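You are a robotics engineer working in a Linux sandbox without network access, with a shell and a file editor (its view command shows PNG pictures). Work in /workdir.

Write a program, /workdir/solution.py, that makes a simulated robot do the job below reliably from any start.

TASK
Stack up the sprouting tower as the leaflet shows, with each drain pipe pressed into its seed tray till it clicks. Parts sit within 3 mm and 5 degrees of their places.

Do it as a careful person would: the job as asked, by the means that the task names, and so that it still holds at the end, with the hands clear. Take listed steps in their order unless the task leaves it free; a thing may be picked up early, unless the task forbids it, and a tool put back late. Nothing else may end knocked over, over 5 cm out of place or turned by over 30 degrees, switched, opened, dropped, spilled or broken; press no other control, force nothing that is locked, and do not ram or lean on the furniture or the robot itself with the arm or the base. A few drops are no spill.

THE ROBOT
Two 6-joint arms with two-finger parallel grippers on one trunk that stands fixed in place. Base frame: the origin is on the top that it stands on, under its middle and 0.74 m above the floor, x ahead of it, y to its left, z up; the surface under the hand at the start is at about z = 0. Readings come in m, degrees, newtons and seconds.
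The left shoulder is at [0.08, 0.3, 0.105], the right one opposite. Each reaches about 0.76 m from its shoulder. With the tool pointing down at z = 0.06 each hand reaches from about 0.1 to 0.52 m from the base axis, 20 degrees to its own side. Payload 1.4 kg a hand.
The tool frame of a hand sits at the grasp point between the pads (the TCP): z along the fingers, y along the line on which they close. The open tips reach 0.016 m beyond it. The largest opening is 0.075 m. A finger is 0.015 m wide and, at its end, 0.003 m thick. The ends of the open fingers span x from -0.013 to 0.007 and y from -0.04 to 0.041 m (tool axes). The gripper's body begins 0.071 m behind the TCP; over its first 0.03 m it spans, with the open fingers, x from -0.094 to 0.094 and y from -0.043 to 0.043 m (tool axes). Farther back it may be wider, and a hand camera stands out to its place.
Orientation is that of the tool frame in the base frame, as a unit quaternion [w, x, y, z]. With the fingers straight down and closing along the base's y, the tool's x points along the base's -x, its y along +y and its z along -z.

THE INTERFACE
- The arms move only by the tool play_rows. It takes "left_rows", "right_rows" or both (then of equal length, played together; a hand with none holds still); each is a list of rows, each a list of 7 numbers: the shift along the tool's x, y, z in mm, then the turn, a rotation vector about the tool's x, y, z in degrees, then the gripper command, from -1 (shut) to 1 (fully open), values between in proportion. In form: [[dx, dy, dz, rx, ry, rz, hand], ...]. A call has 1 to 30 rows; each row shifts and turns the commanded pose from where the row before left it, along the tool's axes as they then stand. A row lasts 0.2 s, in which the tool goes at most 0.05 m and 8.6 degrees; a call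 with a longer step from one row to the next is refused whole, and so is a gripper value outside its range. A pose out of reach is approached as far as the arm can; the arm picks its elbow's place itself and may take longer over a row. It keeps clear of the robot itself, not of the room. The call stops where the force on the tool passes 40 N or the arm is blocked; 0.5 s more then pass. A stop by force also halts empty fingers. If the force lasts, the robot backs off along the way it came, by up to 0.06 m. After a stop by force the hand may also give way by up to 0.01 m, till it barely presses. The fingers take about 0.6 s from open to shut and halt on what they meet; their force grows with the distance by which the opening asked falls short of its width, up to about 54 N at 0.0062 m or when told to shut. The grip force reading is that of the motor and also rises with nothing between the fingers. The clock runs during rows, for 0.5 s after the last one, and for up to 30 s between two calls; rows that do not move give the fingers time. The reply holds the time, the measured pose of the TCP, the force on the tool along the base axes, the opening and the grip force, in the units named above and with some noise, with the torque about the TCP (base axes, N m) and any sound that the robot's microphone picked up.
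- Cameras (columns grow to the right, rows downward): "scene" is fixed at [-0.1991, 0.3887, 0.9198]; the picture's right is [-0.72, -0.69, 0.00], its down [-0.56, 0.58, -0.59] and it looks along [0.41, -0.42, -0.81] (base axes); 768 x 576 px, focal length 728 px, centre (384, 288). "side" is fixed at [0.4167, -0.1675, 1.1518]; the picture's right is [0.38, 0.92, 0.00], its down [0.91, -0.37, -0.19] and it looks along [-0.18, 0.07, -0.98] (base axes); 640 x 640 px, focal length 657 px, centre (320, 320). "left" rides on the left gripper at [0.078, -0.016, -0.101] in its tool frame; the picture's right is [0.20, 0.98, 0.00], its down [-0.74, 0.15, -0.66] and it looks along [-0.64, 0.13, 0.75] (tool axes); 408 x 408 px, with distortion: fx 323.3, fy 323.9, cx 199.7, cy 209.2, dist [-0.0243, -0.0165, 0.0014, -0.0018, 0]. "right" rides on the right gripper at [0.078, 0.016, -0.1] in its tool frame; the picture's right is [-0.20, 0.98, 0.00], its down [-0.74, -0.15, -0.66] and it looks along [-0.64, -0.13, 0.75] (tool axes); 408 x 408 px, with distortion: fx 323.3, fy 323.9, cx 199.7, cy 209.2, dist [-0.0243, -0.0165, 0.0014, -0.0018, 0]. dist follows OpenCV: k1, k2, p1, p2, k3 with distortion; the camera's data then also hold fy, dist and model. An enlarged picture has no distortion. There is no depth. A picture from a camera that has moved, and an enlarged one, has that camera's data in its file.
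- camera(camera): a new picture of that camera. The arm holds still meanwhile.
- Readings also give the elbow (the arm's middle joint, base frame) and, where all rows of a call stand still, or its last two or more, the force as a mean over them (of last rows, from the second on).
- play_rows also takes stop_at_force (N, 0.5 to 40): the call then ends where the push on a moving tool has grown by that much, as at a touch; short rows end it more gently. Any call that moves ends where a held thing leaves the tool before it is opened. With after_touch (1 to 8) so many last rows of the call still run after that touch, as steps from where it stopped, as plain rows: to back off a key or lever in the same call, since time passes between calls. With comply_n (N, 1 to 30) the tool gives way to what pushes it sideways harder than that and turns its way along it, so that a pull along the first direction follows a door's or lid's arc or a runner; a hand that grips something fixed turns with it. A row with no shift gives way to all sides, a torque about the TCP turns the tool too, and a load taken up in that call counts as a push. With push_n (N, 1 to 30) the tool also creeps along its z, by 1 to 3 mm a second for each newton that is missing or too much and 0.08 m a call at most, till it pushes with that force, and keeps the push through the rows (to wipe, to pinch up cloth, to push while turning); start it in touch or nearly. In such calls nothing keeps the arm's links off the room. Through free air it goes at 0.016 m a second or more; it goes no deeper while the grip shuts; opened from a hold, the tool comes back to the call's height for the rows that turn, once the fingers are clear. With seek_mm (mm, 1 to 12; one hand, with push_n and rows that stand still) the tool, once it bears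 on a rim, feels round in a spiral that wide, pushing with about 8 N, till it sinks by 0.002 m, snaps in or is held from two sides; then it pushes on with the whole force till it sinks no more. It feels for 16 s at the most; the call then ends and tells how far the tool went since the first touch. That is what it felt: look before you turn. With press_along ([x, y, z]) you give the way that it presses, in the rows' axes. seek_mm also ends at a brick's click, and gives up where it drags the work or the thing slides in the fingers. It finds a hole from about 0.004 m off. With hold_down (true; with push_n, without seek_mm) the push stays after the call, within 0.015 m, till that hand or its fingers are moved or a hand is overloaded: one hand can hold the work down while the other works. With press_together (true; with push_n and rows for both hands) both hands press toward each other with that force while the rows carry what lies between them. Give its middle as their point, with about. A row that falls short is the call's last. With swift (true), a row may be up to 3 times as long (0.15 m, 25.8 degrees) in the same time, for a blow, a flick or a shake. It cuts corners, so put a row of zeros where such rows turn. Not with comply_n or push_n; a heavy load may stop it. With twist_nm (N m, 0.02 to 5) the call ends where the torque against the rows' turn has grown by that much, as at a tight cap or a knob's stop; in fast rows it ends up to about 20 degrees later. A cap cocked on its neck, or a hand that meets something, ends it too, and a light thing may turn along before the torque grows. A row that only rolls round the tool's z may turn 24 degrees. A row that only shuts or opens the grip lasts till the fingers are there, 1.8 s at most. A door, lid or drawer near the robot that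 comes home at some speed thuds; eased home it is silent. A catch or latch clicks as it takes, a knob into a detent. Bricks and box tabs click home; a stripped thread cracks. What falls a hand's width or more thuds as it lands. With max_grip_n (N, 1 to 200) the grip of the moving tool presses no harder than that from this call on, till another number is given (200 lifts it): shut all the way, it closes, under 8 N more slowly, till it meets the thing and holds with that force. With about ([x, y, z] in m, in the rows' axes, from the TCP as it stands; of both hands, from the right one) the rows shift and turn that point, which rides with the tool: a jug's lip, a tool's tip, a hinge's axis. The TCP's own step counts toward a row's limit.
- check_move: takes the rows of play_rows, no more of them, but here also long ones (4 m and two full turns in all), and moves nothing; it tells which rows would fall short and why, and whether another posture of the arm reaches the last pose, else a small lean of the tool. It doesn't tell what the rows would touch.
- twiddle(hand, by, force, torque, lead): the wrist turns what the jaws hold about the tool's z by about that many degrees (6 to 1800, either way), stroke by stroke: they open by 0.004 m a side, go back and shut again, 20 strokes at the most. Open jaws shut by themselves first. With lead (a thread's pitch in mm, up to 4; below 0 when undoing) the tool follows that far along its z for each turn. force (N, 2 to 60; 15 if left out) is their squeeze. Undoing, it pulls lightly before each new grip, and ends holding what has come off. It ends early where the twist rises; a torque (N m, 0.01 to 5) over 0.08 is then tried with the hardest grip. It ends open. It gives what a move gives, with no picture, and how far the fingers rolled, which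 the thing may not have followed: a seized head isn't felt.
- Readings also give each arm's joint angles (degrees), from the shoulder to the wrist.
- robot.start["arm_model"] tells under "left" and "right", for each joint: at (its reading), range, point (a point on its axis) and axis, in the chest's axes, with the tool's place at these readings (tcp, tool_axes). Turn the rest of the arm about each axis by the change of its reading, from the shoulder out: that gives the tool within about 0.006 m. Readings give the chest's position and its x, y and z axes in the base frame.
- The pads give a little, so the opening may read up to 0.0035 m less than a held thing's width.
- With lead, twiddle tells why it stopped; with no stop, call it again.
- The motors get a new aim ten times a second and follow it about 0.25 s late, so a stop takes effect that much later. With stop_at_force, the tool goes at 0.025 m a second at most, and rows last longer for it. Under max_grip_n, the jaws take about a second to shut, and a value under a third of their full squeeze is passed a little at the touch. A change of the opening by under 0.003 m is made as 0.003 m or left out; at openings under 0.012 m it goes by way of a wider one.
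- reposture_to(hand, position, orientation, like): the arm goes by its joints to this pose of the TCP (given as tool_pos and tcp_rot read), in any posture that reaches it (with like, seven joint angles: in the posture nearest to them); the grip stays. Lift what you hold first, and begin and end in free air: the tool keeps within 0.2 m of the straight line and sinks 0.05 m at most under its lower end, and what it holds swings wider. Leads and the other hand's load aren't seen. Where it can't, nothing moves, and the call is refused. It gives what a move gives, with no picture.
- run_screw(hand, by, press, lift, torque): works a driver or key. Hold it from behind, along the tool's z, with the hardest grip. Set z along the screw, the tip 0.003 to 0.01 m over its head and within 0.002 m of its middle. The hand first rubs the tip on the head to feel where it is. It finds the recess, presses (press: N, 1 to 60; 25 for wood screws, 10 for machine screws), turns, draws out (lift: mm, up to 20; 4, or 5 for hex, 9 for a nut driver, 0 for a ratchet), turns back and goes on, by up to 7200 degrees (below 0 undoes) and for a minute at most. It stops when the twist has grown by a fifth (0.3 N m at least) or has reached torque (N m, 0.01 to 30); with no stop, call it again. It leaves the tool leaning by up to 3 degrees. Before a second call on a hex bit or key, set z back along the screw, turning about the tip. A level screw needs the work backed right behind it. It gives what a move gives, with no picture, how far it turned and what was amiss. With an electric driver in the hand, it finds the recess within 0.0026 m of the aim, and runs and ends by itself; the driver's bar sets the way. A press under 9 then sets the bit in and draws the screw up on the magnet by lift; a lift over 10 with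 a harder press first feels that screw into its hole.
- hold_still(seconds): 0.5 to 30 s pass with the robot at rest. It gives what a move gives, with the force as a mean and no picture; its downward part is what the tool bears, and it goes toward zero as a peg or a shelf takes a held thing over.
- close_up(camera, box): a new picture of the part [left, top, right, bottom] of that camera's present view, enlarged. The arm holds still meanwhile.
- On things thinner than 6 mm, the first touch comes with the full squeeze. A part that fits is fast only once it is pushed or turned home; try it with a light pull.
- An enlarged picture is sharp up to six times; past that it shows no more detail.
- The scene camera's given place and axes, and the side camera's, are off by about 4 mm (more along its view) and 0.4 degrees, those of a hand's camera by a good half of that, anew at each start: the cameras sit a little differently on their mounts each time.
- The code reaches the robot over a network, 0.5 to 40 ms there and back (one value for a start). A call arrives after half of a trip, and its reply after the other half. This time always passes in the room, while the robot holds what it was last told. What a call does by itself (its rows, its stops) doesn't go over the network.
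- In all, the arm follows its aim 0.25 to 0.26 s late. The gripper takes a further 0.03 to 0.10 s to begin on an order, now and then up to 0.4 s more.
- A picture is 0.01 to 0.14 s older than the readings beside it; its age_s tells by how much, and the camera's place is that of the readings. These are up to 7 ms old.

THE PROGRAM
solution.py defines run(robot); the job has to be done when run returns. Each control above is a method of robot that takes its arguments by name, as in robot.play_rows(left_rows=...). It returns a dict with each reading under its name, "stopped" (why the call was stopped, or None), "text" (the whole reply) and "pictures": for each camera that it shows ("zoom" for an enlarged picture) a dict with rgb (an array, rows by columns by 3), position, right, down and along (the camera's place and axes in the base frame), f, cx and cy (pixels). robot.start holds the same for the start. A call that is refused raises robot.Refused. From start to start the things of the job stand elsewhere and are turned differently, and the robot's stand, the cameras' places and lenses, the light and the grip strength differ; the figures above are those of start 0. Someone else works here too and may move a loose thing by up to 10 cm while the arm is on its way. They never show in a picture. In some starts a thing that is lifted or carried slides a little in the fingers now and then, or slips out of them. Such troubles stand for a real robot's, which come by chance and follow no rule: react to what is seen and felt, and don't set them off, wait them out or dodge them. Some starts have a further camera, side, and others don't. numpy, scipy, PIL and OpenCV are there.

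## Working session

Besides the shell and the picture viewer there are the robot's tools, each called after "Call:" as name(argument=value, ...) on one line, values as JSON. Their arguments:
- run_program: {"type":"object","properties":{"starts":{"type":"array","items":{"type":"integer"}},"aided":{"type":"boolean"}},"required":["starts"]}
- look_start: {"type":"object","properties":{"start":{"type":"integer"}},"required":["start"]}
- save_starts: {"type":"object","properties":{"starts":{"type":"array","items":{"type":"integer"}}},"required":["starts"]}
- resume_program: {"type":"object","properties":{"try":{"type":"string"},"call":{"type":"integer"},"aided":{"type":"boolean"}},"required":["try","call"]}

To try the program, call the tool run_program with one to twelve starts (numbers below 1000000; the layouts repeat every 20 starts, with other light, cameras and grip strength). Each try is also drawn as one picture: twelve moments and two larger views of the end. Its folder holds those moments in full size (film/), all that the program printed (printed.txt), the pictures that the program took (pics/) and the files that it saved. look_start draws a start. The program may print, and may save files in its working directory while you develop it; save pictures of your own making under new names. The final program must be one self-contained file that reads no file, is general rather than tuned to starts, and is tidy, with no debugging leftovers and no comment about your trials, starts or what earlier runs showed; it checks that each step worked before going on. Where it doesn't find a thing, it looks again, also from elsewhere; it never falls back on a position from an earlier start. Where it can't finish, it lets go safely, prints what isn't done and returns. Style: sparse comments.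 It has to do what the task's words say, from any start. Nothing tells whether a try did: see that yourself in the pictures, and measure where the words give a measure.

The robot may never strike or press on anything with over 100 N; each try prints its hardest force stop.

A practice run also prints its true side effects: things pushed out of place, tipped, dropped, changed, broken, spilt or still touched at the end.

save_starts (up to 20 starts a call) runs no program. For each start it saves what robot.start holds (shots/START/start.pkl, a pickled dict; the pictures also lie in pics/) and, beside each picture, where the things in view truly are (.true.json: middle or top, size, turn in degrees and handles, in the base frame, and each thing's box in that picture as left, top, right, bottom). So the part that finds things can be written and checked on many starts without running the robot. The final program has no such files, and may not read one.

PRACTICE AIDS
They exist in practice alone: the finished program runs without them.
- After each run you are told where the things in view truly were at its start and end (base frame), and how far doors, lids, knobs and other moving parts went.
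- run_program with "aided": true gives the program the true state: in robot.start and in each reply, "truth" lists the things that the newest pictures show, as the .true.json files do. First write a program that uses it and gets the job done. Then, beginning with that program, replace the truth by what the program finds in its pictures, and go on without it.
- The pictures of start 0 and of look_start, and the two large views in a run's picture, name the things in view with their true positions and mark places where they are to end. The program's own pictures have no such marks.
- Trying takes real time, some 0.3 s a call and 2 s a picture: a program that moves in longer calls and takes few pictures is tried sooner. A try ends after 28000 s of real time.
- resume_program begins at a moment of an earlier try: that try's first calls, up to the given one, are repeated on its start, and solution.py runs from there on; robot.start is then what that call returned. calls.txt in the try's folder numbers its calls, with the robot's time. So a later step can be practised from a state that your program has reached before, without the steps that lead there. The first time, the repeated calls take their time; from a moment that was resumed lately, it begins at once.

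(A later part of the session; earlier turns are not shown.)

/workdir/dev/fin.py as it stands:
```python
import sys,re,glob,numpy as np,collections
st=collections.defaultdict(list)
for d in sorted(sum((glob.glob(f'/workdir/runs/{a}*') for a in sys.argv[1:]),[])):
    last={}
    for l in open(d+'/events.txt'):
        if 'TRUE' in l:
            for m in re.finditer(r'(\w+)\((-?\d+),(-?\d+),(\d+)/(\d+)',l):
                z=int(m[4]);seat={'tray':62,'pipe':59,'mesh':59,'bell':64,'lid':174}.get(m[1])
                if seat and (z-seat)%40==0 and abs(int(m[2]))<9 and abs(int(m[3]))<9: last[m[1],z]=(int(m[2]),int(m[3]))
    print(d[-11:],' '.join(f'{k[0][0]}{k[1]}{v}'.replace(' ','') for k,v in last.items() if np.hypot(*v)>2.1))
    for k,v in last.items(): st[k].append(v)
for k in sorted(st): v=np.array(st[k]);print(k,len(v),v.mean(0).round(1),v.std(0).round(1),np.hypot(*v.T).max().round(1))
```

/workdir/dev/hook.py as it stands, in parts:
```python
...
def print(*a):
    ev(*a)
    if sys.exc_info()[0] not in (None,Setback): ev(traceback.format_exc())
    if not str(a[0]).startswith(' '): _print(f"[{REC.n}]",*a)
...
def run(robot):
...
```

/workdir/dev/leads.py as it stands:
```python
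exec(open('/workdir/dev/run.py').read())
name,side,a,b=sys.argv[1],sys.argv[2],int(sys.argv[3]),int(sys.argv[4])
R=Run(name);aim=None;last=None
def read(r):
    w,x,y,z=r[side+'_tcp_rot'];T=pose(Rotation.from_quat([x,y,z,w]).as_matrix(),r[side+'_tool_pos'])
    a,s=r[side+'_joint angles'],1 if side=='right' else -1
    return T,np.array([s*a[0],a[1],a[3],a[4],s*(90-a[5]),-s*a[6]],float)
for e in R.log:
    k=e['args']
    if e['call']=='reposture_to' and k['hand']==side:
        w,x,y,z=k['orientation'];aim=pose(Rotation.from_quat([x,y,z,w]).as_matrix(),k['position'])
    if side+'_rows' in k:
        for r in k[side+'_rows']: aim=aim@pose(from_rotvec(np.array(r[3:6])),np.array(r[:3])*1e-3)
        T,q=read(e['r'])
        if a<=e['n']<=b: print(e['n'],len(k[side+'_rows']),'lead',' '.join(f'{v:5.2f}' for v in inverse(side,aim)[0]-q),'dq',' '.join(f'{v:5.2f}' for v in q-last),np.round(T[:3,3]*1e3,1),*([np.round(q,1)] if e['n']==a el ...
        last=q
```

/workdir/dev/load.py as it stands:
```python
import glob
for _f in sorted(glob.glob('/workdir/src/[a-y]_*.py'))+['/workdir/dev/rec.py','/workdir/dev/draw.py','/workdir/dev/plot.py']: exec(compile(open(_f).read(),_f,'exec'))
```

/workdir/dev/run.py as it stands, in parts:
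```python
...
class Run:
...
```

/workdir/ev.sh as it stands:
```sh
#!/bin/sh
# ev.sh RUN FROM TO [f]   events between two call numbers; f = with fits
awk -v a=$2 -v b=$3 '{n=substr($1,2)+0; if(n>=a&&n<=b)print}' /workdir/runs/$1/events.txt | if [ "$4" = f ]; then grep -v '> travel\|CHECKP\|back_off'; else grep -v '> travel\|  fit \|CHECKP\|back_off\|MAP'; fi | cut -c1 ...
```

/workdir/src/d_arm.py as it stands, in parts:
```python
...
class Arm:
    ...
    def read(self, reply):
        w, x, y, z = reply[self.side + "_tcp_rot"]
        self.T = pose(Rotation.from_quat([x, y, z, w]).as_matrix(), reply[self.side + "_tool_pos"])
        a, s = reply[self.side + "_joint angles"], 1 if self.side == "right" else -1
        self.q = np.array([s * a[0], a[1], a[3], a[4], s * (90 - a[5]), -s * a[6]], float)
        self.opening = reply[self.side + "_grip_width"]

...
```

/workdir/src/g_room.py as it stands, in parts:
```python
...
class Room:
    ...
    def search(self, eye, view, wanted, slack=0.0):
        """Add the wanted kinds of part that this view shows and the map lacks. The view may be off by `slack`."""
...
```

```bash
cd /workdir && W=170 ./ev.sh 025_start108 955 980 f | cut -c1-150 | tail -16; echo; W=170 ./ev.sh 025_start109 770 797 f | cut -c1-150 | tail -12; echo; W=170 ./ev.sh 025_start114 828 842 f | cut -c1-150 | tail -12; echo;  W=170 ./ev.sh 025_start114 920 948 f | cut -c1-150 | tail -12; python3 dev/fin.py 025
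```

```text
[973 1081s]      fit sight bell 0.65 n187 d0.42 moved [ 5.   2.9 -2.8] 2.5
[973 1081s]      fit sight bell 0.80 n187 d0.35 moved [ 0.   0.1 -0.1] 0.1
[973 1081s]      fit sight bell 0.80 n187 d0.35 moved [ 0.   0.1 -0.1] 0.1
[973 1081s]      fit sight bell 0.80 n187 d0.35 moved [ 0.   0.1 -0.1] 0.1
[973 1081s]      fit sight bell 0.80 n187 d0.35 moved [ 0.   0.1 -0.1] 0.1
[973 1081s]      fit sight bell 0.80 n187 d0.35 moved [ 0.   0.1 -0.1] 0.1
[973 1081s]      fit sight bell 0.80 n187 d0.35 moved [ 0.   0.1 -0.1] 0.1
[973 1081s] < sight bell@[0.393 0.099 0.017]/2,22 cpu 0.7
[974 1083s] > close_in right bell@[0.393 0.099 0.017]/2,22
[975 1086s]     TRUE bell@[0.435 0.055 0.022]/0
[976 1086s]      fit close_in bell 0.02 n186 d1.19 moved [-0.9  1.9  0.2] 0.1
[976 1086s] Setback: the bell is not where it was
[977 1088s] > survey (bell) <function Job.advanc
[980 1088s] > choose bell
[980 1088s] < choose (bell@[0.432 0.057 0.021]/1,162 right hold3) cpu 0.1
[980 1088s] > fetch bell@[0.432 0.057 0.021]/1,162 right

[790 800s]      fit sight bell 0.77 n187 d0.34 moved [-0.  0. -0.] 0.0
[790 800s]      fit sight bell 0.77 n187 d0.34 moved [-0.  0. -0.] 0.0
[790 800s]      fit sight bell 0.77 n187 d0.34 moved [ 0.  0. -0.] 0.0
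[790 800s] < sight bell@[0.261 0.13  0.021]/1,-12 cpu 0.7
[791 802s] > close_in right bell@[0.261 0.13  0.021]/1,-12
[792 804s]     TRUE bell@[0.294 0.201 0.022]/0
[793 804s]      fit close_in bell 0.10 n185 d0.61 moved [1.5 1.8 6.1] 3.4
[793 804s] Setback: the bell is not where it was
[794 806s] > survey (bell) <function Job.advanc
[797 806s] > choose bell
[797 806s] < choose (bell@[0.29  0.206 0.02 ]/0,-134 right hold4) cpu 0.1
[797 806s] > fetch bell@[0.29  0.206 0.02 ]/0,-134 right

[828 756s] > choose tray
[828 756s] < choose (tray@[ 0.203 -0.035  0.024]/0,0 right hold9) cpu 0.1
[828 756s] > fetch tray@[ 0.203 -0.035  0.024]/0,0 right
[834 777s]     TRUE jar@[0.097 0.585 0.022]/0
[834 777s] > sight right tray@[0.236 0.005 0.024]/0,0
[835 777s]      fit refind tray 0.36 n327 moved [-7.6 -1.6 11.7] 8.3
[836 777s]      fit refind tray 0.43 n325 moved [-4.5 -2.9  6.5] 9.0
[836 777s] Setback: the tray has gone from its place
[836 777s] > survey (tray) <function Job.advanc

[941 899s]      fit ranged pipe 0.76 n207 d0.50 moved [-0.9  9.4 -2.9] 0.3
[941 899s]      fit ranged pipe 0.53 n170 d0.90 moved [ 0.5 -2.2  0.2] 3.4
[941 899s]      fit ranged pipe 0.34 n235 d0.55 moved [ 0.4 -1.6 -2.2] 4.2
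[941 899s]      fit ranged pipe 0.35 n166 d1.09 moved [-0.2  0.7 -1.1] 0.9
[941 899s]      fit hand_over pipe 0.80 n201 d0.45 moved [ 0. -0.  0.] 0.0
[942 901s] > close_in right pipe@[0.253 0.016 0.23 ]/41,-94
[944 903s]      fit close_in pipe 0.22 n227 d0.64 moved [-2.6 -2.9 -1.5] 6.2
[944 903s] Setback: the pipe is not where it was
[945 905s] > survey (basin) <function Job.advanc
[947 905s] > hand_over left
[947 905s] > meeting left right
[947 905s] < meeting ([-58.783 -53.284 138.619  30.868   5.3   -36.196] hold8 [-0.026  0.001  0.023]) cpu 0.8
25_start100 m59(-2,-1) b64(-2,1) t102(-3,0) p99(-3,0) m139(-5,-1) m99(-3,0) b104(-3,1) t142(-4,-2) p139(-4,-2) b144(-5,-1) l174(-3,0)
25_start101 m99(3,-1) t102(2,-1) p99(2,-1) b104(3,-1) t142(2,1) p139(2,1) m139(3,1) b144(3,1)
25_start102 
25_start103 
25_start104 m99(3,1) m59(2,1) t102(2,2) p99(2,2) m139(3,1) b104(2,1) t142(3,1) p139(3,1) m179(3,1) b144(3,1) l174(3,1)
25_start105 
25_start106 
25_start107 m99(2,-2) b64(2,-1) t102(2,-1) p99(2,-1) m139(2,-1) b104(2,-1) t142(2,-1) p139(2,-1) b144(2,-1)
25_start108 m179(-1,-2) m139(-1,-2)
25_start109 
25_start114 m99(1,2) t102(1,2) p99(1,2) b104(1,3) t142(1,3) p139(1,3) m139(0,3) b144(1,3) l174(0,3)
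025_start94 m99(3,3) m59(2,1) b64(2,1) t102(2,2) p99(2,2) m139(4,3) b104(2,3) t142(3,2) p139(3,2) m179(3,3) b144(3,3) l174(3,3)
('bell', 64) 12 [0.3 0.2] [1.1 0.8] 2.2
('bell', 104) 11 [0.6 0.5] [1.6 1.4] 3.6
('bell', 144) 10 [0.7 0.6] [2.3 1.4] 5.1
('lid', 174) 10 [0.7 0.6] [1.7 1.4] 4.2
('mesh', 59) 12 [ 0.2 -0.1] [1.2 0.6] 2.2
('mesh', 99) 11 [0.6 0.2] [1.9 1.4] 4.2
('mesh', 139) 11 [0.5 0.5] [2.4 1.5] 5.1
('mesh', 179) 4 [1.5 0.5] [1.7 1.8] 4.2
('pipe', 59) 12 [0.2 0. ] [1.1 0.7] 2.0
('pipe', 99) 11 [0.5 0.5] [1.5 1.1] 3.0
('pipe', 139) 10 [0.8 0.4] [1.9 1.4] 4.5
('tray', 62) 12 [0.2 0. ] [1.1 0.7] 2.0
('tray', 102) 11 [0.5 0.5] [1.5 1.1] 3.0
('tray', 142) 11 [0.7 0.4] [1.9 1.4] 4.5
```

```bash
cd /workdir && cat dev/fin.py; cat > /tmp/a.py <<'EOF'
exec(open('/workdir/dev/run.py').read())
R=Run('025_start100')
for e in R.log[::-1]:
    if e['r'].get('truth'): print(e['n'],e['r']['truth'][:2]);break
print(set(f['caller'] for f in R.fits))
EOF
python3 /tmp/a.py; grep -n -E 'stack |look |inspect|> place|TRUE.*(tray|lid)\(' runs/025_start100/events.txt | grep -v 'fit ' | cut -c1-150 | head -120
```

```text
import sys,re,glob,numpy as np,collections
st=collections.defaultdict(list)
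for d in sorted(sum((glob.glob(f'/workdir/runs/{a}*') for a in sys.argv[1:]),[])):
    last={}
    for l in open(d+'/events.txt'):
        if 'TRUE' in l:
            for m in re.finditer(r'(\w+)\((-?\d+),(-?\d+),(\d+)/(\d+)',l):
                z=int(m[4]);seat={'tray':62,'pipe':59,'mesh':59,'bell':64,'lid':174}.get(m[1])
                if seat and (z-seat)%40==0 and abs(int(m[2]))<9 and abs(int(m[3]))<9: last[m[1],z]=(int(m[2]),int(m[3]))
    print(d[-11:],' '.join(f'{k[0][0]}{k[1]}{v}'.replace(' ','') for k,v in last.items() if np.hypot(*v)>2.1))
    for k,v in last.items(): st[k].append(v)
for k in sorted(st): v=np.array(st[k]);print(k,len(v),v.mean(0).round(1),v.std(0).round(1),np.hypot(*v.T).max().round(1))
1069 [{'name': 'sprouter basin', 'centre': [0.261, -0.134, 0.023], 'size': [0.12, 0.12, 0.046], 'yaw': -29.0, 'tilt': 0, 'foot_top_z': [0.0, 0.046]}, {'name': 'seed tray', 'centre': [0.259, -0.134, 0.062], 'size': [0.116, 0.116, 0.048], 'yaw': 14.0, 'tilt': 0, 'foot_top_z': [0.038, 0.086]}]
{'look', 'sight', 'close_in', 'hand_over', 'sight_seat', 'watch', 'refind', 'scan', 'stack', 'check_load', 'anchor', 'ranged', 'inspect'}
32:[89 131s] > place right [ 0.212 -0.088  0.091]
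35:[92 144s]     TRUE tray(-10,6,108/1)
36:[93 149s]     TRUE tray(-10,6,107/1)
44:[97 150s]    stack 72 [ 0.  0. -0.]
45:[98 153s]     TRUE tray(-4,-4,81/4)
52:[100 153s]    look 3.6 19.4 3.7
53:[101 154s]     TRUE tray(-3,-3,70/1)
60:[103 154s]    look 3.1 8.4 1.2
61:[104 155s]     TRUE tray(-3,-3,71/2)
62:[105 156s]     TRUE tray(-2,-2,74/2)
63:[106 157s]     TRUE tray(-2,-3,74/2)
64:[107 157s]     TRUE tray(-1,-2,76/3)
65:[108 158s]     TRUE tray(-1,-2,75/3)
66:[109 159s]     TRUE tray(-1,-2,74/3)
73:[111 159s]    look 0.7 12.6 2.8
74:[112 160s]     TRUE tray(-1,-1,73/3)
75:[113 160s]     TRUE tray(-1,-1,72/2)
76:[114 161s]     TRUE tray(-1,-1,71/2)
77:[115 162s]     TRUE tray(-1,-1,70/2)
78:[116 163s]     TRUE tray(0,0,70/2)
79:[117 164s]     TRUE tray(-1,-2,67/1)
80:[120 166s]     TRUE tray(-1,-1,65/1)
81:[121 166s]     TRUE tray(-1,0,65/1)
82:[122 167s]     TRUE tray(-1,1,65/1)
83:[123 168s]     TRUE tray(1,-1,65/1)
84:[124 168s]     TRUE tray(0,-1,65/1)
85:[125 169s]     TRUE tray(1,-1,64/1)
86:[126 170s]     TRUE tray(0,-2,63/0)
92:[127 170s]    look 0.9 1.4 0.3
93:[128 171s]     TRUE tray(0,-2,62/0)
96:[130 173s]    inspect tray 0.75 0.9 -0.1 0.3
158:[189 251s] > place right [ 0.261 -0.133  0.079]
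170:[196 264s]    look 1.4 19.0 3.2
175:[199 266s]    look 0.7 11.6 2.0
182:[208 273s]     TRUE tray(0,-1,62/0) pipe(-1,-1,60/1)
186:[210 273s]    look 0.1 1.1 0.3
197:[220 283s]    inspect pipe 0.73 0.2 -0.2 0.2
216:[238 302s] > place right [ 0.259 -0.133  0.076]
227:[242 308s]    look 1.9 55.4 8.7
232:[244 310s]    look 0.9 44.6 6.8
250:[266 325s]    look 1.0 28.4 2.4
266:[281 336s]    look 1.1 16.6 0.7
271:[285 338s]    look 0.6 16.1 0.8
283:[299 347s]    look 0.6 4.0 2.4
288:[302 351s]    inspect mesh 0.78 0.5 0.0 0.2
314:[320 368s] > place right [ 0.255 -0.134  0.089]
327:[326 374s]    look 0.9 33.6 3.8
333:[329 376s]    look 1.2 25.4 2.5
344:[337 380s]    look 0.4 23.7 2.6
354:[344 384s]    look 0.6 18.0 1.3
366:[355 390s]    look 0.9 8.9 0.3
373:[361 395s]    inspect bell 0.74 0.7 0.3 0.7
394:[382 415s] > place right [ 0.286 -0.184  0.124]
396:[383 420s]     TRUE tray(2,0,140/1)
398:[385 426s]     TRUE tray(2,-1,139/1)
399:[386 432s]     TRUE tray(1,-1,139/1)
400:[387 433s]     TRUE tray(1,-1,139/2)
408:[391 433s]    stack 142 [ 0.2  2.  -0. ]
409:[392 436s]     TRUE tray(-2,-4,125/4)
416:[394 436s]    look 2.2 23.0 4.4
417:[395 437s]     TRUE tray(-2,-4,116/2)
424:[397 437s]    look 2.4 13.5 2.3
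425:[398 438s]     TRUE tray(-1,-3,115/2)
426:[399 439s]     TRUE tray(-2,-2,115/3)
433:[401 439s]    look 0.4 12.9 2.5
434:[402 440s]     TRUE tray(-1,-2,113/2)
435:[403 441s]     TRUE tray(-1,-2,112/2)
436:[404 441s]     TRUE tray(-1,-1,111/2)
437:[405 442s]     TRUE tray(0,-1,107/1)
438:[406 443s]     TRUE tray(-1,-1,107/1)
439:[407 444s]     TRUE tray(-1,-2,106/1)
440:[408 444s]     TRUE tray(-1,-1,104/1)
442:[409 444s]    look 0.3 1.2 0.3
443:[410 445s]     TRUE tray(0,-1,102/0)
446:[412 448s]    inspect tray 0.68 0.6 -0.2 0.3
505:[463 517s] > place right [ 0.258 -0.135  0.12 ]
517:[471 532s]    look 0.3 19.0 3.9
522:[474 534s]    look 0.1 10.1 1.6
526:[479 538s]     TRUE tray(-1,-1,102/0) pipe(-1,-2,102/1)
531:[483 539s]    look 0.4 0.7 0.5
541:[493 549s]    inspect pipe 0.73 0.1 -0.1 0.1
560:[512 572s] > place right [ 0.258 -0.133  0.116]
571:[517 583s]    look 3.3 52.2 9.0
576:[519 584s]    look 2.8 44.4 7.4
582:[522 586s]    look 1.1 43.3 7.6
587:[525 587s]    look 0.2 43.7 7.9
601:[540 598s]    look 1.2 30.9 5.3
608:[547 602s]    look 1.2 29.0 4.4
613:[553 606s]    look 0.7 31.2 5.3
627:[566 614s]    look 0.9 17.2 2.3
639:[579 623s]    look 0.4 3.5 1.2
644:[582 627s]    inspect mesh 0.83 0.8 -0.8 0.5
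671:[603 646s] > place right [ 0.257 -0.134  0.128]
685:[609 652s]    look 0.7 34.2 4.5
691:[612 654s]    look 0.8 24.0 2.2
697:[615 655s]    look 0.6 23.9 2.3
707:[623 659s]    look 0.3 18.0 1.1
723:[637 668s]    look 0.6 9.7 0.5
728:[641 672s]    inspect bell 0.67 1.0 0.7 0.5
773:[686 745s] > place right [ 0.214 -0.1    0.165]
775:[687 749s]     TRUE tray(-5,-1,180/2)
777:[688 750s]     TRUE tray(-5,-2,180/2)
778:[689 756s]     TRUE tray(-6,-2,180/2)
779:[690 762s]     TRUE tray(-6,-3,179/2)
787:[695 763s]    stack 146 [-0.3 -0.3  0. ]
788:[696 766s]     TRUE tray(-6,-9,163/5)
795:[698 766s]    look 5.5 21.4 4.5
796:[699 767s]     TRUE tray(-4,-7,152/2)
803:[701 767s]    look 4.7 10.7 2.0
804:[702 768s]     TRUE tray(-2,-5,154/3)
805:[703 769s]     TRUE tray(-2,-4,155/3)
812:[705 769s]    look 0.7 13.1 2.6
813:[706 770s]     TRUE tray(-2,-3,155/3)
814:[707 771s]     TRUE tray(-1,-2,152/3)
815:[709 772s]     TRUE tray(-2,-3,152/2)
816:[710 773s]     TRUE tray(-2,-3,151/2)
817:[712 774s]     TRUE tray(-2,-3,150/2)
818:[713 775s]     TRUE tray(-1,-2,148/1)
819:[715 776s]     TRUE tray(0,-1,146/1)
820:[718 778s]     TRUE tray(-1,-1,143/0)
```

```bash
cd /workdir && for r in 025_start100 025_start94 024_start68; do echo $r; grep -E 'inspect [a-z]* 0|> place|press|TRUE.*tray\(' runs/$r/events.txt | grep -v 'fit ' | python3 -c "
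import sys,re
last={}
for l in sys.stdin:
    if 'TRUE' in l:
        out=[]
        for m in re.finditer(r'tray\((-?\d+),(-?\d+),(62|102|142)/0',l):
            if last.get(m[3])!=(m[1],m[2]): out.append(m[0]);last[m[3]]=(m[1],m[2])
        if out: print(l[:12],*out)
    elif 'inspect' in l or 'place' in l: print(l.rstrip()[:60])
" | awk '{printf "%s | ", $0} /inspect/{print ""}' | sed 's/  */ /g'; done
```

```text
025_start100
[89 131s] > place right [ 0.212 -0.088 0.091] | [128 171s] tray(0,-2,62/0 | [130 173s] inspect tray 0.75 0.9 -0.1 0.3 | 
[189 251s] > place right [ 0.261 -0.133 0.079] | [208 273s] tray(0,-1,62/0 | [220 283s] inspect pipe 0.73 0.2 -0.2 0.2 | 
[238 302s] > place right [ 0.259 -0.133 0.076] | [302 351s] inspect mesh 0.78 0.5 0.0 0.2 | 
[320 368s] > place right [ 0.255 -0.134 0.089] | [361 395s] inspect bell 0.74 0.7 0.3 0.7 | 
[382 415s] > place right [ 0.286 -0.184 0.124] | [410 445s] tray(0,-1,102/0 | [412 448s] inspect tray 0.68 0.6 -0.2 0.3 | 
[463 517s] > place right [ 0.258 -0.135 0.12 ] | [479 538s] tray(-1,-1,102/0 | [493 549s] inspect pipe 0.73 0.1 -0.1 0.1 | 
[512 572s] > place right [ 0.258 -0.133 0.116] | [582 627s] inspect mesh 0.83 0.8 -0.8 0.5 | 
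[603 646s] > place right [ 0.257 -0.134 0.128] | [641 672s] inspect bell 0.67 1.0 0.7 0.5 | 
[686 745s] > place right [ 0.214 -0.1 0.165] | [722 780s] tray(-1,-1,142/0 | [724 783s] inspect tray 0.62 0.7 0.4 0.1 | 
[780 858s] > place right [ 0.261 -0.132 0.156] | [814 895s] inspect pipe 0.73 0.2 -0.1 0.2 | 
[831 914s] > place right [ 0.258 -0.135 0.157] | [883 957s] inspect mesh 0.84 0.1 -1.0 0.6 | 
[903 976s] > place right [ 0.257 -0.135 0.17 ] | [940 1002s] tray(-2,-2,142/0 | [941 1003s] tray(-1,-2,102/0 | [944 1004s] tray(-3,-2,142/0 tray(-2,-2,102/0 | [946 1006s] tray(-1,-2,62/0 | [948 1007s] tray(-1,-1,62/0 tray(-4,-2,142/0 | [996 1033s] tray(-3,-1,102/0 | [998 1034s] tray(-2,0,62/0 tray(-3,0,102/0 | [1011 1042s] inspect bell 0.66 0.1 0.6 0.5 | 
[1027 1058s] > place right [ 0.258 -0.136 0.192] | [1065 1097s] inspect lid 0.80 1.4 -0.8 0.3 | 
025_start94
[67 102s] > place right [ 0.32 -0.005 0.104] | [101 137s] tray(0,0,62/0 | [103 139s] inspect tray 0.72 0.8 0.2 0.2 | 
[170 218s] > place right [ 0.377 -0.046 0.094] | [201 250s] tray(1,0,62/0 | [206 254s] tray(1,1,62/0 | [217 263s] tray(0,1,62/0 | [223 269s] inspect pipe 0.75 0.2 -0.1 0.2 | 
[245 290s] > place right [ 0.38 -0.051 0.077] | [267 309s] tray(1,1,62/0 | [408 409s] inspect mesh 0.86 1.2 -0.7 0.3 | 
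[440 437s] > place right [ 0.378 -0.048 0.09 ] | [490 472s] inspect bell 0.80 1.0 0.5 0.4 | 
[512 492s] > place right [ 0.336 -0.015 0.127] | [538 519s] tray(1,2,102/0 | [540 522s] inspect tray 0.67 1.1 -0.0 0.6 | 
[571 557s] > place right [ 0.378 -0.047 0.131] | [624 598s] inspect pipe 0.76 0.2 -0.0 0.1 | 
[654 628s] > place right [ 0.38 -0.05 0.123] | [683 655s] tray(2,2,102/0 | [726 687s] inspect mesh 0.81 1.5 -0.6 0.3 | 
[755 712s] > place right [ 0.377 -0.05 0.133] | [790 737s] inspect bell 0.78 0.7 0.5 0.5 | 
[838 818s] > place right [ 0.408 -0.099 0.169] | [871 852s] tray(2,2,142/0 | [873 855s] inspect tray 0.71 1.0 -1.1 0.3 | 
[930 924s] > place right [ 0.385 -0.054 0.164] | [958 957s] tray(3,2,142/0 | [975 971s] inspect pipe 0.73 0.1 0.1 0.1 | 
[993 992s] > place right [ 0.382 -0.051 0.164] | [1081 1059s] inspect mesh 0.85 1.5 -0.6 0.2 | 
[1104 1080s] > place right [ 0.38 -0.049 0.177] | [1155 1116s] inspect bell 0.78 0.5 0.5 0.4 | 
[1180 1139s] > place right [ 0.381 -0.05 0.203] | [1223 1183s] inspect lid 0.79 0.1 -0.4 0.4 | 
024_start68
[102 160s] > place right [ 0.32 -0.148 0.087] | [134 195s] tray(0,-1,62/0 | [136 197s] inspect tray 0.72 1.0 -0.1 0.2 | 
[188 262s] > place right [ 0.338 -0.192 0.071] | [222 293s] tray(-1,-1,62/0 | [236 305s] inspect pipe 0.67 0.3 -0.1 0.2 | 
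[252 323s] > place right [ 0.335 -0.19 0.073] | [318 374s] inspect mesh 0.79 0.9 -0.3 0.3 | 
[336 391s] > place right [ 0.334 -0.188 0.088] | [377 420s] inspect bell 0.68 0.9 0.3 0.5 | 
[401 444s] > place right [ 0.306 -0.142 0.123] | [441 483s] tray(-1,-1,102/0 | [443 486s] inspect tray 0.63 0.4 0.1 0.3 | 
[503 558s] > place right [ 0.337 -0.193 0.113] | [531 587s] tray(-2,-1,102/0 | [538 593s] inspect pipe 0.67 0.3 -0.0 0.3 | 
[556 614s] > place right [ 0.335 -0.19 0.113] | [601 653s] inspect mesh 0.84 1.1 -0.5 0.3 | 
[623 674s] > place right [ 0.333 -0.189 0.125] | [668 706s] inspect bell 0.67 0.1 0.3 0.5 | 
[712 785s] > place right [ 0.305 -0.143 0.161] | [746 818s] tray(-3,-1,142/0 | [748 821s] inspect tray 0.59 0.6 -1.1 0.6 | 
[860 934s] > place right [ 0.335 -0.191 0.157] | [890 964s] tray(-3,0,142/0 | [895 968s] inspect pipe 0.66 0.3 -0.1 0.2 | 
[924 996s] > place right [ 0.334 -0.19 0.152] | [988 1048s] inspect mesh 0.79 0.6 -0.3 0.5 | 
[1021 1075s] > place right [ 0.33 -0.19 0.164] | [1066 1108s] inspect bell 0.70 0.5 0.4 0.6 | 
[1082 1125s] > place right [ 0.333 -0.191 0.187] | [1117 1160s] inspect lid 0.80 0.9 -0.3 0.4 | 
```

```bash
cd /workdir && W=190 ./ev.sh 025_start100 903 1011 | cut -c1-170; python3 dev/leads.py 025_start100 right 920 960 | cut -c1-200
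```

```text
[903 976s] < fetch right cpu 1.4
[903 976s] > place right [ 0.257 -0.135  0.17 ]
[904 982s]     TRUE bell(-2,0,206/2)
[907 984s]     TRUE bell(-2,-3,179/4)
[909 984s]    look 1.0 35.2 4.8
[910 986s]     TRUE bell(-1,-2,169/2)
[912 986s]    look 1.7 25.1 2.4
[913 987s]     TRUE bell(-3,-2,168/2)
[914 988s]     TRUE bell(-2,-2,169/2)
[916 988s]    look 0.3 25.0 2.5
[917 989s]     TRUE bell(-3,-3,167/2)
[919 990s]     TRUE bell(-3,-2,167/2)
[920 991s]     TRUE bell(-3,-2,165/2)
[921 991s]     TRUE bell(-2,-1,163/1)
[924 994s]     TRUE bell(-2,-1,162/1)
[925 994s]     TRUE bell(-3,-2,162/1)
[927 996s]     TRUE bell(-2,-2,160/1)
[929 996s]    look 0.8 16.9 0.2
[930 997s]     TRUE bell(-2,-1,158/0)
[931 997s]     TRUE bell(-2,-1,157/1)
[933 999s]     TRUE bell(-1,-1,155/1)
[934 999s]     TRUE bell(-1,-1,154/1)
[936 999s]    look 4.6 9.1 1.6
[937 1000s]     TRUE bell(-1,-1,155/1)
[938 1001s]     TRUE mesh(-2,-2,139/0) bell(-3,-2,154/1)
[939 1002s]     TRUE mesh(-3,-2,139/0)
[940 1002s]     TRUE bell(-1,-1,104/0) tray(-2,-2,142/0) mesh(-4,-2,139/0) mesh(-1,-1,99/0) bell(-4,-3,154/1) pipe(-2,-2,139/0)
[941 1003s]     TRUE tray(-1,-2,102/0) pipe(-1,-2,99/0)
[943 1003s]    look 3.6 9.1 1.2
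[944 1004s]     TRUE tray(-3,-2,142/0) mesh(-4,-3,141/2) tray(-2,-2,102/0) mesh(-1,-2,99/0) bell(-5,-4,155/1) pipe(-2,-2,99/0) pipe(-3,-2,139/0)
[945 1005s]     TRUE mesh(-5,-3,140/2)
[946 1006s]     TRUE tray(-1,-2,62/0) bell(-2,-1,104/0) mesh(-5,-3,140/1) mesh(-2,-2,99/0) pipe(-1,-2,59/0)
[947 1006s]     TRUE bell(-6,-4,155/1)
[948 1007s]     TRUE tray(-1,-1,62/0) mesh(-2,-1,59/0) tray(-4,-2,142/0) pipe(-4,-2,139/0) pipe(-1,-1,59/0)
[949 1008s]     TRUE bell(-1,0,64/0) mesh(-2,-1,99/0)
[951 1008s]    look 3.2 9.8 1.3
[952 1010s]     TRUE mesh(-4,-3,139/0) mesh(-2,-2,99/0)
[954 1010s]    look 6.6 24.8 0.3
[956 1012s]     TRUE bell(-7,-4,172/3)
[957 1012s]     TRUE bell(-6,-4,168/3)
[959 1012s]    look 2.0 24.8 3.2
[960 1013s]     TRUE bell(-4,-3,168/3)
[962 1013s]    look 1.3 24.6 3.7
[963 1014s]     TRUE bell(-5,-5,166/3)
[964 1015s]     TRUE bell(-6,-7,165/2)
[965 1016s]     TRUE bell(-4,-5,169/2)
[966 1016s]     TRUE bell(-5,-4,169/2)
[968 1016s]    look 0.3 25.5 2.5
[970 1018s]     TRUE bell(-5,-4,168/2)
[971 1019s]     TRUE bell(-5,-4,165/1)
[973 1020s]     TRUE bell(-5,-4,163/0)
[975 1021s]     TRUE bell(-5,-4,160/0)
[977 1021s]    look 0.0 16.0 1.0
[979 1023s]     TRUE bell(-5,-4,158/1)
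[980 1024s]     TRUE bell(-4,-4,155/2)
[981 1024s]     TRUE bell(-5,-4,155/2)
[983 1026s]     TRUE bell(-4,-4,155/2)
[985 1026s]    look 3.3 10.3 0.6
[986 1027s]     TRUE bell(-4,-4,154/2)
[987 1028s]     TRUE mesh(-5,-3,139/0) bell(-5,-4,154/2)
[989 1029s]     TRUE mesh(-5,-3,140/1) bell(-5,-4,155/2)
[991 1030s]     TRUE bell(-1,-1,64/0)
[993 1030s]    look 3.1 9.5 0.8
[994 1031s]     TRUE basin@[ 0.261 -0.134  0.023]/0
[996 1033s]     TRUE mesh(-6,-2,142/3) bell(-2,1,64/0) tray(-3,-1,102/0) mesh(-2,0,99/0) bell(-6,-3,156/2)
[997 1033s]     TRUE bell(-6,-3,157/2) pipe(-3,-1,99/0)
[998 1034s]     TRUE tray(-2,0,62/0) bell(-3,0,104/0) mesh(-6,-1,142/3) tray(-3,0,102/0) mesh(-3,0,99/0) bell(-6,-2,156/2) pipe(-3,0,99/0) pipe(-2,0,59/0)
[1001 1035s]    look 1.6 10.7 0.1
[1002 1036s]     TRUE bell(-3,1,104/0)
[1004 1037s]     TRUE bell(-7,-2,156/2)
[1008 1040s]     TRUE mesh(-5,-1,139/0) bell(-5,-1,144/0)
[1011 1042s]    inspect bell 0.66 0.1 0.6 0.5
[1011 1042s] < place None cpu 3.9
[1011 1042s] > survey (lid) <function Job.advanc
920 1 lead  0.06  0.70  0.56 -0.93 -0.39  0.51 dq  0.00  0.40  0.00 -0.10  0.00  0.00 [ 255.7 -136.   182.5] [ 40.5 -27.1 117.   52.8  -0.7   0.1]
921 1 lead  0.06  0.37  0.56  0.51 -0.29  0.63 dq  0.00  0.70  0.00  0.00 -0.10  0.00 [ 256.3 -135.5  179.8]
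922 1 lead  0.06 -0.42  0.56  0.64 -0.29  0.57 dq  0.00  0.00  0.00  0.00  0.00  0.10 [ 256.3 -135.5  179.8]
923 1 lead  0.16 -0.52  0.56  0.67 -0.39  0.62 dq -0.10  0.00  0.00  0.10  0.10  0.00 [ 256.5 -135.8  179.8]
924 1 lead  0.16 -0.52  0.56  0.80 -0.29 -0.69 dq  0.00 -0.10  0.00  0.00 -0.10 -0.10 [ 256.3 -135.9  179.8]
925 1 lead  0.06  0.45  0.56  0.85 -0.29 -0.68 dq  0.10  0.10  0.00  0.10  0.00 -0.10 [ 255.3 -136.   179.3]
926 1 lead  0.06  0.69  0.46  0.75 -0.53 -0.68 dq  0.00  0.00  0.10  0.10  0.00  0.00 [ 255.3 -136.   178.9]
927 1 lead  0.06  0.57  0.46  0.75 -0.43 -0.58 dq  0.00  0.30  0.00  0.00 -0.20 -0.10 [ 255.9 -136.2  177.7]
930 1 lead  0.06  0.44  0.46 -0.82 -0.53  0.34 dq  0.00  0.50  0.00 -0.10  0.10  0.10 [ 256.8 -135.7  175.8]
931 1 lead -0.04  0.42  0.46 -0.82 -0.43 -0.62 dq  0.10  0.30  0.00  0.00 -0.10 -0.10 [ 256.6 -135.3  174.2]
932 1 lead  0.06  0.66  0.46 -0.82 -0.60 -0.62 dq -0.10  0.10  0.00  0.00  0.10  0.00 [ 256.8 -135.1  173.9]
933 1 lead -0.04  0.52  0.46 -0.82 -0.48 -0.62 dq  0.10  0.40  0.00  0.00 -0.20  0.00 [ 257.2 -135.2  172.4]
934 1 lead -0.04  0.54  0.46 -0.82 -0.38 -0.60 dq  0.00  0.30  0.00  0.00 -0.10 -0.10 [ 257.7 -134.9  170.8]
937 1 lead  0.06 -0.44  0.46  0.98  0.36 -0.60 dq -0.10 -0.30  0.00  0.10  0.20  0.00 [ 257.  -135.3  172.1]
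938 1 lead  0.26 -0.47  0.46  1.21  0.31 -0.70 dq -0.20 -0.10  0.00  0.40  0.20  0.10 [ 256.  -136.9  171.6]
939 1 lead  0.26 -0.44  0.46  1.53  0.31 -0.60 dq  0.20 -0.10  0.00  0.00  0.00 -0.10 [ 255.3 -136.2  171.9]
940 1 lead  0.06 -0.44  0.46  1.53  0.41 -0.76 dq  0.20  0.00  0.00  0.30 -0.10  0.00 [ 254.1 -136.4  171.5]
941 1 lead -0.04 -0.44  0.46  1.63 -0.18 -0.65 dq  0.10  0.00  0.00  0.00 -0.30 -0.20 [ 254.2 -136.7  171.5]
944 1 lead  0.10 -0.33  0.46  1.96  0.02 -0.59 dq  0.10 -0.40  0.00  0.20 -0.20 -0.20 [ 253.2 -137.5  172.7]
945 1 lead  0.27 -0.33  0.36  2.34  0.02 -0.67 dq  0.00  0.00  0.10  0.00  0.00  0.00 [ 253.1 -137.5  172.6]
946 1 lead  0.43 -0.33  0.36  2.60  0.02 -0.74 dq  0.00  0.00  0.00  0.10  0.00  0.00 [ 252.7 -137.8  172.4]
947 1 lead  0.50 -0.33  0.36  2.70  0.02 -0.74 dq  0.10  0.00  0.00  0.00  0.00  0.00 [ 252.4 -137.7  172.4]
948 1 lead  0.61 -0.33  0.36  2.70  0.02 -0.85 dq  0.00  0.00  0.00  0.00  0.00  0.00 [ 252.3 -137.6  172.4]
949 1 lead  0.61 -0.33  0.36  2.70  0.39 -0.85 dq  0.00  0.00  0.00  0.00  0.00  0.00 [ 252.1 -137.4  172.4]
952 7 lead -0.28 -0.50 -0.94  0.63  0.71  0.54 dq -1.00 -2.30 -1.50  2.10  1.40  0.30 [ 247.5 -142.2  186.7]
955 1 lead -0.48 -0.23  1.12 -1.79  0.81  0.89 dq  0.00 -1.30  0.80 -1.10 -0.10  0.00 [ 247.7 -142.4  189.1]
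956 1 lead -0.61 -0.23  1.44 -1.70  0.81  0.89 dq  0.00  0.00  0.50 -1.50  0.00  0.40 [ 251.3 -139.9  188.9]
957 1 lead -0.52 -0.44  1.20 -1.44  0.71  0.90 dq -0.20  0.00  0.90 -0.90  0.10  0.10 [ 252.4 -139.9  185.1]
960 1 lead -0.51  0.47  1.10 -1.23  0.71  1.06 dq -0.10  0.00  0.10 -0.50  0.00  0.00 [ 254.1 -139.1  185.6]
```

```bash
cd /workdir && W=190 ./ev.sh 025_start100 927 1002 f | grep -v TRUE | cut -c1-130; python3 dev/ov.py 3 500 025_start100:929,936,943,977,985,993 2>&1 | tail -3
```

```text
[929 996s]      fit check_load bell 0.53 n116 d0.37 moved [ 0.5  0.3 -0.4] 0.9
[929 996s]      fit check_load bell 0.54 n117 d0.37 moved [ 0.1  0.2 -0.2] 4.8
[929 996s]      fit check_load bell 0.54 n116 d0.35 moved [ 0.  0. -0.] 0.1
[929 996s]      fit check_load bell 0.54 n117 d0.39 moved [ 0.8  0.6 -0.6] 0.8
[929 996s]      fit check_load bell 0.54 n116 d0.37 moved [-0. -0.  0.] 0.1
[929 996s]      fit sight_seat tray 0.65 n255 d0.18 moved [ 0.  -0.4 -0.2] 0.2
[929 996s]      fit sight_seat tray 0.65 n346 d0.18 moved [-0. -0. -0.] 0.0
[929 996s]      fit sight_seat hub 0.60 n161 d0.31 moved [ 0.1  0.4 -0.5] 0.1
[929 996s]    look 0.8 16.9 0.2
[936 999s]      fit check_load bell 0.56 n94 d0.52 moved [0.2 0.2 0.3] 2.1
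[936 999s]      fit check_load bell 0.63 n95 d0.60 moved [ 2.1  1.3 -0.4] 2.2
[936 999s]      fit check_load bell 0.63 n95 d0.52 moved [ 0.1  0.1 -0. ] 0.2
[936 999s]      fit check_load bell 0.63 n95 d0.61 moved [ 2.2  1.3 -0.4] 2.3
[936 999s]      fit check_load bell 0.63 n95 d0.52 moved [ 0.  0. -0.] 0.2
[936 999s]      fit sight_seat tray 0.65 n249 d0.18 moved [-0.1 -0.  -0.7] 0.8
[936 999s]      fit sight_seat tray 0.66 n281 d0.17 moved [0. 0. 0.] 0.1
[936 999s]      fit sight_seat hub 0.59 n160 d0.29 moved [-0.7 -0.1  0.6] 0.1
[936 999s]    look 4.6 9.1 1.6
[943 1003s]      fit check_load bell 0.58 n92 d0.57 moved [ 0.  0. -0.] 0.0
[943 1003s]      fit check_load bell 0.58 n92 d0.68 moved [ 0.  0. -0.] 0.0
[943 1003s]      fit check_load bell 0.58 n92 d0.57 moved [ 0.  0. -0.] 0.0
[943 1003s]      fit check_load bell 0.58 n92 d0.70 moved [ 0.  0. -0.] 0.0
[943 1003s]      fit check_load bell 0.58 n92 d0.57 moved [ 0.  0. -0.] 0.0
[943 1003s]      fit sight_seat tray 0.63 n246 d0.19 moved [-1.7 -0.5  0.8] 0.7
[943 1003s]      fit sight_seat tray 0.66 n278 d0.18 moved [-0. -0.  0.] 0.0
[943 1003s]      fit sight_seat hub 0.63 n156 d0.28 moved [-1.9 -0.6  0.3] 0.2
[943 1003s]    look 3.6 9.1 1.2
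[951 1008s]      fit check_load bell 0.57 n92 d0.57 moved [-0. -0.  0.] 0.1
[951 1008s]      fit check_load bell 0.57 n92 d0.68 moved [-0. -0.  0.] 0.1
[951 1008s]      fit check_load bell 0.57 n92 d0.57 moved [-0. -0.  0.] 0.0
[951 1008s]      fit check_load bell 0.57 n92 d0.69 moved [-0. -0.  0.] 0.1
[951 1008s]      fit check_load bell 0.57 n92 d0.57 moved [ 0.  0. -0.] 0.0
[951 1008s]      fit sight_seat tray 0.64 n247 d0.19 moved [-2.3  0.  -0.1] 0.2
[951 1008s]      fit sight_seat tray 0.66 n279 d0.18 moved [-0. -0.  0.] 0.0
[951 1008s]      fit sight_seat hub 0.59 n159 d0.29 moved [-1.3 -1.2  0.7] 0.1
[951 1008s]    look 3.2 9.8 1.3
[954 1010s]      fit check_load bell 0.64 n135 d0.30 moved [-2.  -1.3  0.2] 2.2
[954 1010s]      fit sight_seat tray 0.59 n259 d0.23 moved [ 1.4 -0.9  0.1] 0.3
[954 1010s]      fit sight_seat tray 0.62 n368 d0.22 moved [0.  0.1 0.2] 0.3
[954 1010s]      fit sight_seat hub 0.52 n170 d0.35 moved [-0.4 -1.5  0.3] 0.1
[954 1010s]    look 6.6 24.8 0.3
[959 1012s]      fit check_load bell 0.67 n135 d0.29 moved [-0.7 -0.4  0.5] 0.9
[959 1012s]      fit sight_seat tray 0.70 n237 d0.20 moved [ 0.5 -0.3 -0.1] 0.1
[959 1012s]      fit sight_seat tray 0.70 n323 d0.19 moved [ 0.  -0.  -0.1] 0.0
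[959 1012s]      fit sight_seat hub 0.59 n171 d0.35 moved [ 0.5 -0.6 -0.4] 0.1
[959 1012s]    look 2.0 24.8 3.2
[962 1013s]      fit check_load bell 0.73 n135 d0.29 moved [-0.1 -0.1  0.1] 0.1
[962 1013s]      fit sight_seat tray 0.68 n232 d0.20 moved [ 0.  -0.1  0.1] 0.0
[962 1013s]      fit sight_seat tray 0.71 n318 d0.19 moved [-0.  0. -0.] 0.0
[962 1013s]      fit sight_seat hub 0.59 n181 d0.34 moved [-0.3 -1.5  0.2] 0.2
[962 1013s]    look 1.3 24.6 3.7
[968 1016s]      fit check_load bell 0.73 n136 d0.29 moved [-0.1 -0.   0. ] 0.0
[968 1016s]      fit sight_seat tray 0.66 n234 d0.21 moved [-0.2  0.1  0.2] 0.2
[968 1016s]      fit sight_seat tray 0.69 n318 d0.20 moved [-0.  0. -0.] 0.0
[968 1016s]      fit sight_seat hub 0.59 n189 d0.33 moved [-0.4 -1.5  0.3] 0.2
[968 1016s]    look 0.3 25.5 2.5
[977 1021s]      fit check_load bell 0.62 n109 d0.39 moved [ 0.6  0.4 -0.5] 1.0
[977 1021s]      fit sight_seat tray 0.63 n251 d0.19 moved [-0.1  0.2 -0.4] 0.1
[977 1021s]      fit sight_seat tray 0.65 n338 d0.18 moved [-0.  0.  0.] 0.1
[977 1021s]      fit sight_seat hub 0.57 n167 d0.31 moved [-0.3 -1.4  0.2] 0.2
[977 1021s]    look 0.0 16.0 1.0
[985 1026s]      fit check_load bell 0.55 n95 d0.53 moved [ 0.1  0.1 -0.1] 0.1
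[985 1026s]      fit check_load bell 0.59 n94 d0.68 moved [ 1.9  1.1 -0.3] 2.2
[985 1026s]      fit check_load bell 0.60 n94 d0.57 moved [ 0.1  0.1 -0.1] 0.2
[985 1026s]      fit check_load bell 0.60 n94 d0.69 moved [ 2.1  1.2 -0.4] 2.3
[985 1026s]      fit check_load bell 0.60 n94 d0.57 moved [ 0.1  0.  -0. ] 0.2
[985 1026s]      fit sight_seat tray 0.63 n246 d0.18 moved [-0.3 -0.  -0. ] 0.3
[985 1026s]      fit sight_seat tray 0.65 n278 d0.18 moved [0. 0. 0.] 0.1
[985 1026s]      fit sight_seat hub 0.58 n167 d0.28 moved [-0.6 -1.7  0.2] 0.2
[985 1026s]    look 3.3 10.3 0.6
[993 1030s]      fit check_load bell 0.62 n94 d0.54 moved [ 0.1  0.1 -0. ] 0.1
[993 1030s]      fit sight_seat tray 0.63 n245 d0.19 moved [-0.7  0.4  0.2] 0.1
[993 1030s]      fit sight_seat tray 0.65 n278 d0.18 moved [-0.  0.  0.] 0.0
[993 1030s]      fit sight_seat hub 0.58 n164 d0.29 moved [-1.2 -1.6  0.7] 0.1
[993 1030s]    look 3.1 9.5 0.8
[1001 1035s]      fit check_load bell 0.61 n95 d0.53 moved [ 0.1  0.1 -0.1] 0.2
[1001 1035s]      fit sight_seat tray 0.61 n250 d0.19 moved [-0.2 -0.1 -0.3] 0.1
[1001 1035s]      fit sight_seat tray 0.64 n280 d0.19 moved [-0.  0. -0.] 0.0
[1001 1035s]      fit sight_seat hub 0.48 n167 d0.33 moved [-0.4  0.5  0.7] 0.2
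[1001 1035s]    look 1.6 10.7 0.1
```

View /tmp/m.png

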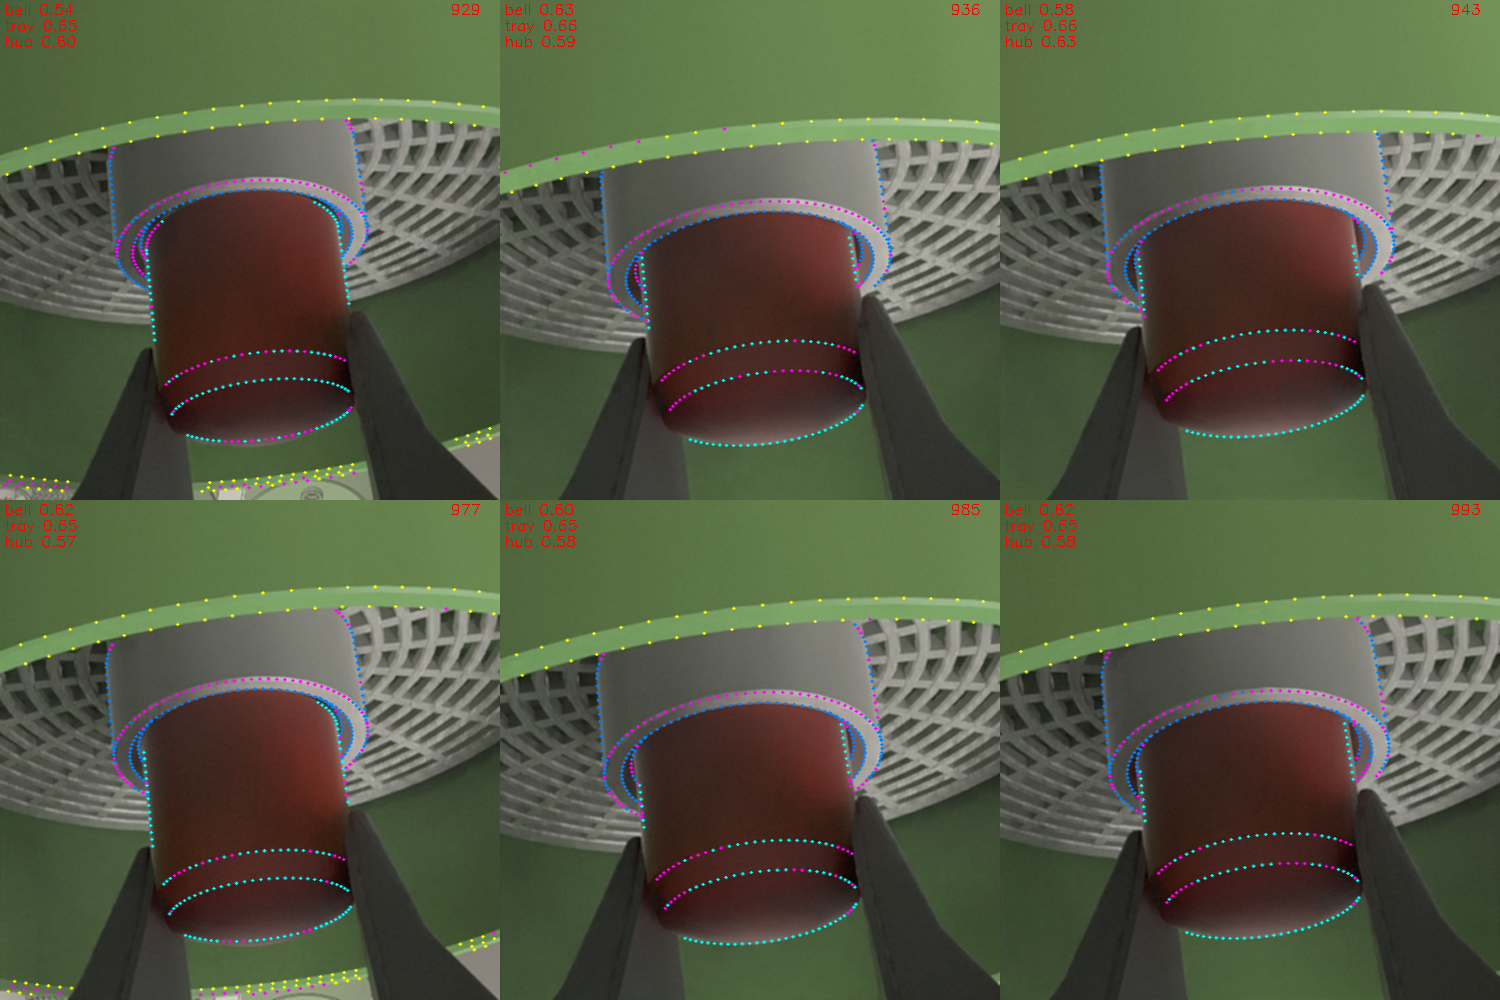

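```bash
cd /workdir && cat > /tmp/a.py <<'EOF'
import glob,re,numpy as np,collections
rows=[]
for d in sorted(sum((glob.glob(f'/workdir/runs/{a}*') for a in ('020','023','024','025')),[])):
    fits=[];inplace=False
    for l in open(d+'/events.txt'):
        if '> place' in l: inplace=True;fits=[]
        if '< place' in l or 'Setback' in l: inplace=False
        m=re.search(r'\[(\d+) .*fit check_load (\w+) ([\d.]+) n(\d+) d[\d.]+ moved \[(.*?)\] ([\d.]+)',l)
        if m: fits.append((int(m[1]),m[2],float(m[3]),int(m[4]),np.array(m[5].split(),float),float(m[6])))
        m=re.search(r'\[(\d+) .*  look ([-\d.]+) ([-\d.]+) ([-\d.]+)',l)
        if m and fits and inplace:
            f=[x for x in fits if x[0]==fits[-1][0]];fits=[]
            wide=max((f[2],f[4]),key=lambda x:x[2]) if len(f)==5 else None
            acc=wide is not None and wide[2]>f[0][2]+0.05
            mv=f[1 if wide is f[2] else 3] if acc else f[0]
            rows.append((d[-11:],int(m[1]),f[0][1],f[0][2],wide and wide[2],acc,np.linalg.norm(mv[4][:2]),mv[4][2],mv[5],float(m[2]),float(m[3])))
for s in ('bell','pipe','mesh','tray','lid'):
    r=[x for x in rows if x[2]==s];print(s,len(r),'wide tried',sum(x[4] is not None for x in r),'accepted',sum(x[5] for x in r))
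    for x in r:
        if x[5] or (s=='bell' and x[10]<19 and x[9]>1.6): print('   ',*[round(v,2) if isinstance(v,float) else v for v in x])
b=np.array([(x[3],x[6],x[9]) for x in rows if x[2]=='bell' and x[10]<12]);print(np.percentile(b,[3,10,50,90,97],axis=0))
b=np.array([(x[3],x[6],x[9]) for x in rows if x[2]=='bell' and 12<x[10]<19]);print(np.percentile(b,[3,10,50,90,97],axis=0))
EOF
python3 /tmp/a.py
```

```text
bell 799 wide tried 27 accepted 2
    023_start60 882 bell 0.54 0.61 True 1.92 0.9 1.5 2.4 9.6
    023_start95 1147 bell 0.51 0.55 False 0.42 -0.1 0.3 2.1 6.6
    25_start100 936 bell 0.56 0.63 True 2.47 -0.4 2.2 4.6 9.1
    25_start100 943 bell 0.58 0.58 False 0.0 -0.0 0.0 3.6 9.1
    25_start100 951 bell 0.57 0.57 False 0.0 0.0 0.1 3.2 9.8
    25_start100 985 bell 0.55 0.6 False 0.14 -0.1 0.1 3.3 10.3
    25_start100 993 bell 0.62 None False 0.14 -0.0 0.1 3.1 9.5
    25_start104 1006 bell 0.84 None False 0.22 0.1 0.1 1.9 17.4
pipe 582 wide tried 0 accepted 0
mesh 932 wide tried 2 accepted 0
tray 606 wide tried 12 accepted 1
    023_start93 111 tray 0.57 0.64 True 4.34 1.2 0.4 4.8 2.6
lid 162 wide tried 0 accepted 0
[[0.548      0.         0.2       ]
 [0.62       0.         0.2       ]
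 [0.76       0.1        0.6       ]
 [0.82       0.2236068  1.        ]
 [0.84       0.66845493 2.54      ]]
[[0.58       0.         0.1       ]
 [0.628      0.         0.2       ]
 [0.77       0.2        0.6       ]
 [0.84       0.65647199 1.        ]
 [0.8626     1.18035133 1.2       ]]
```

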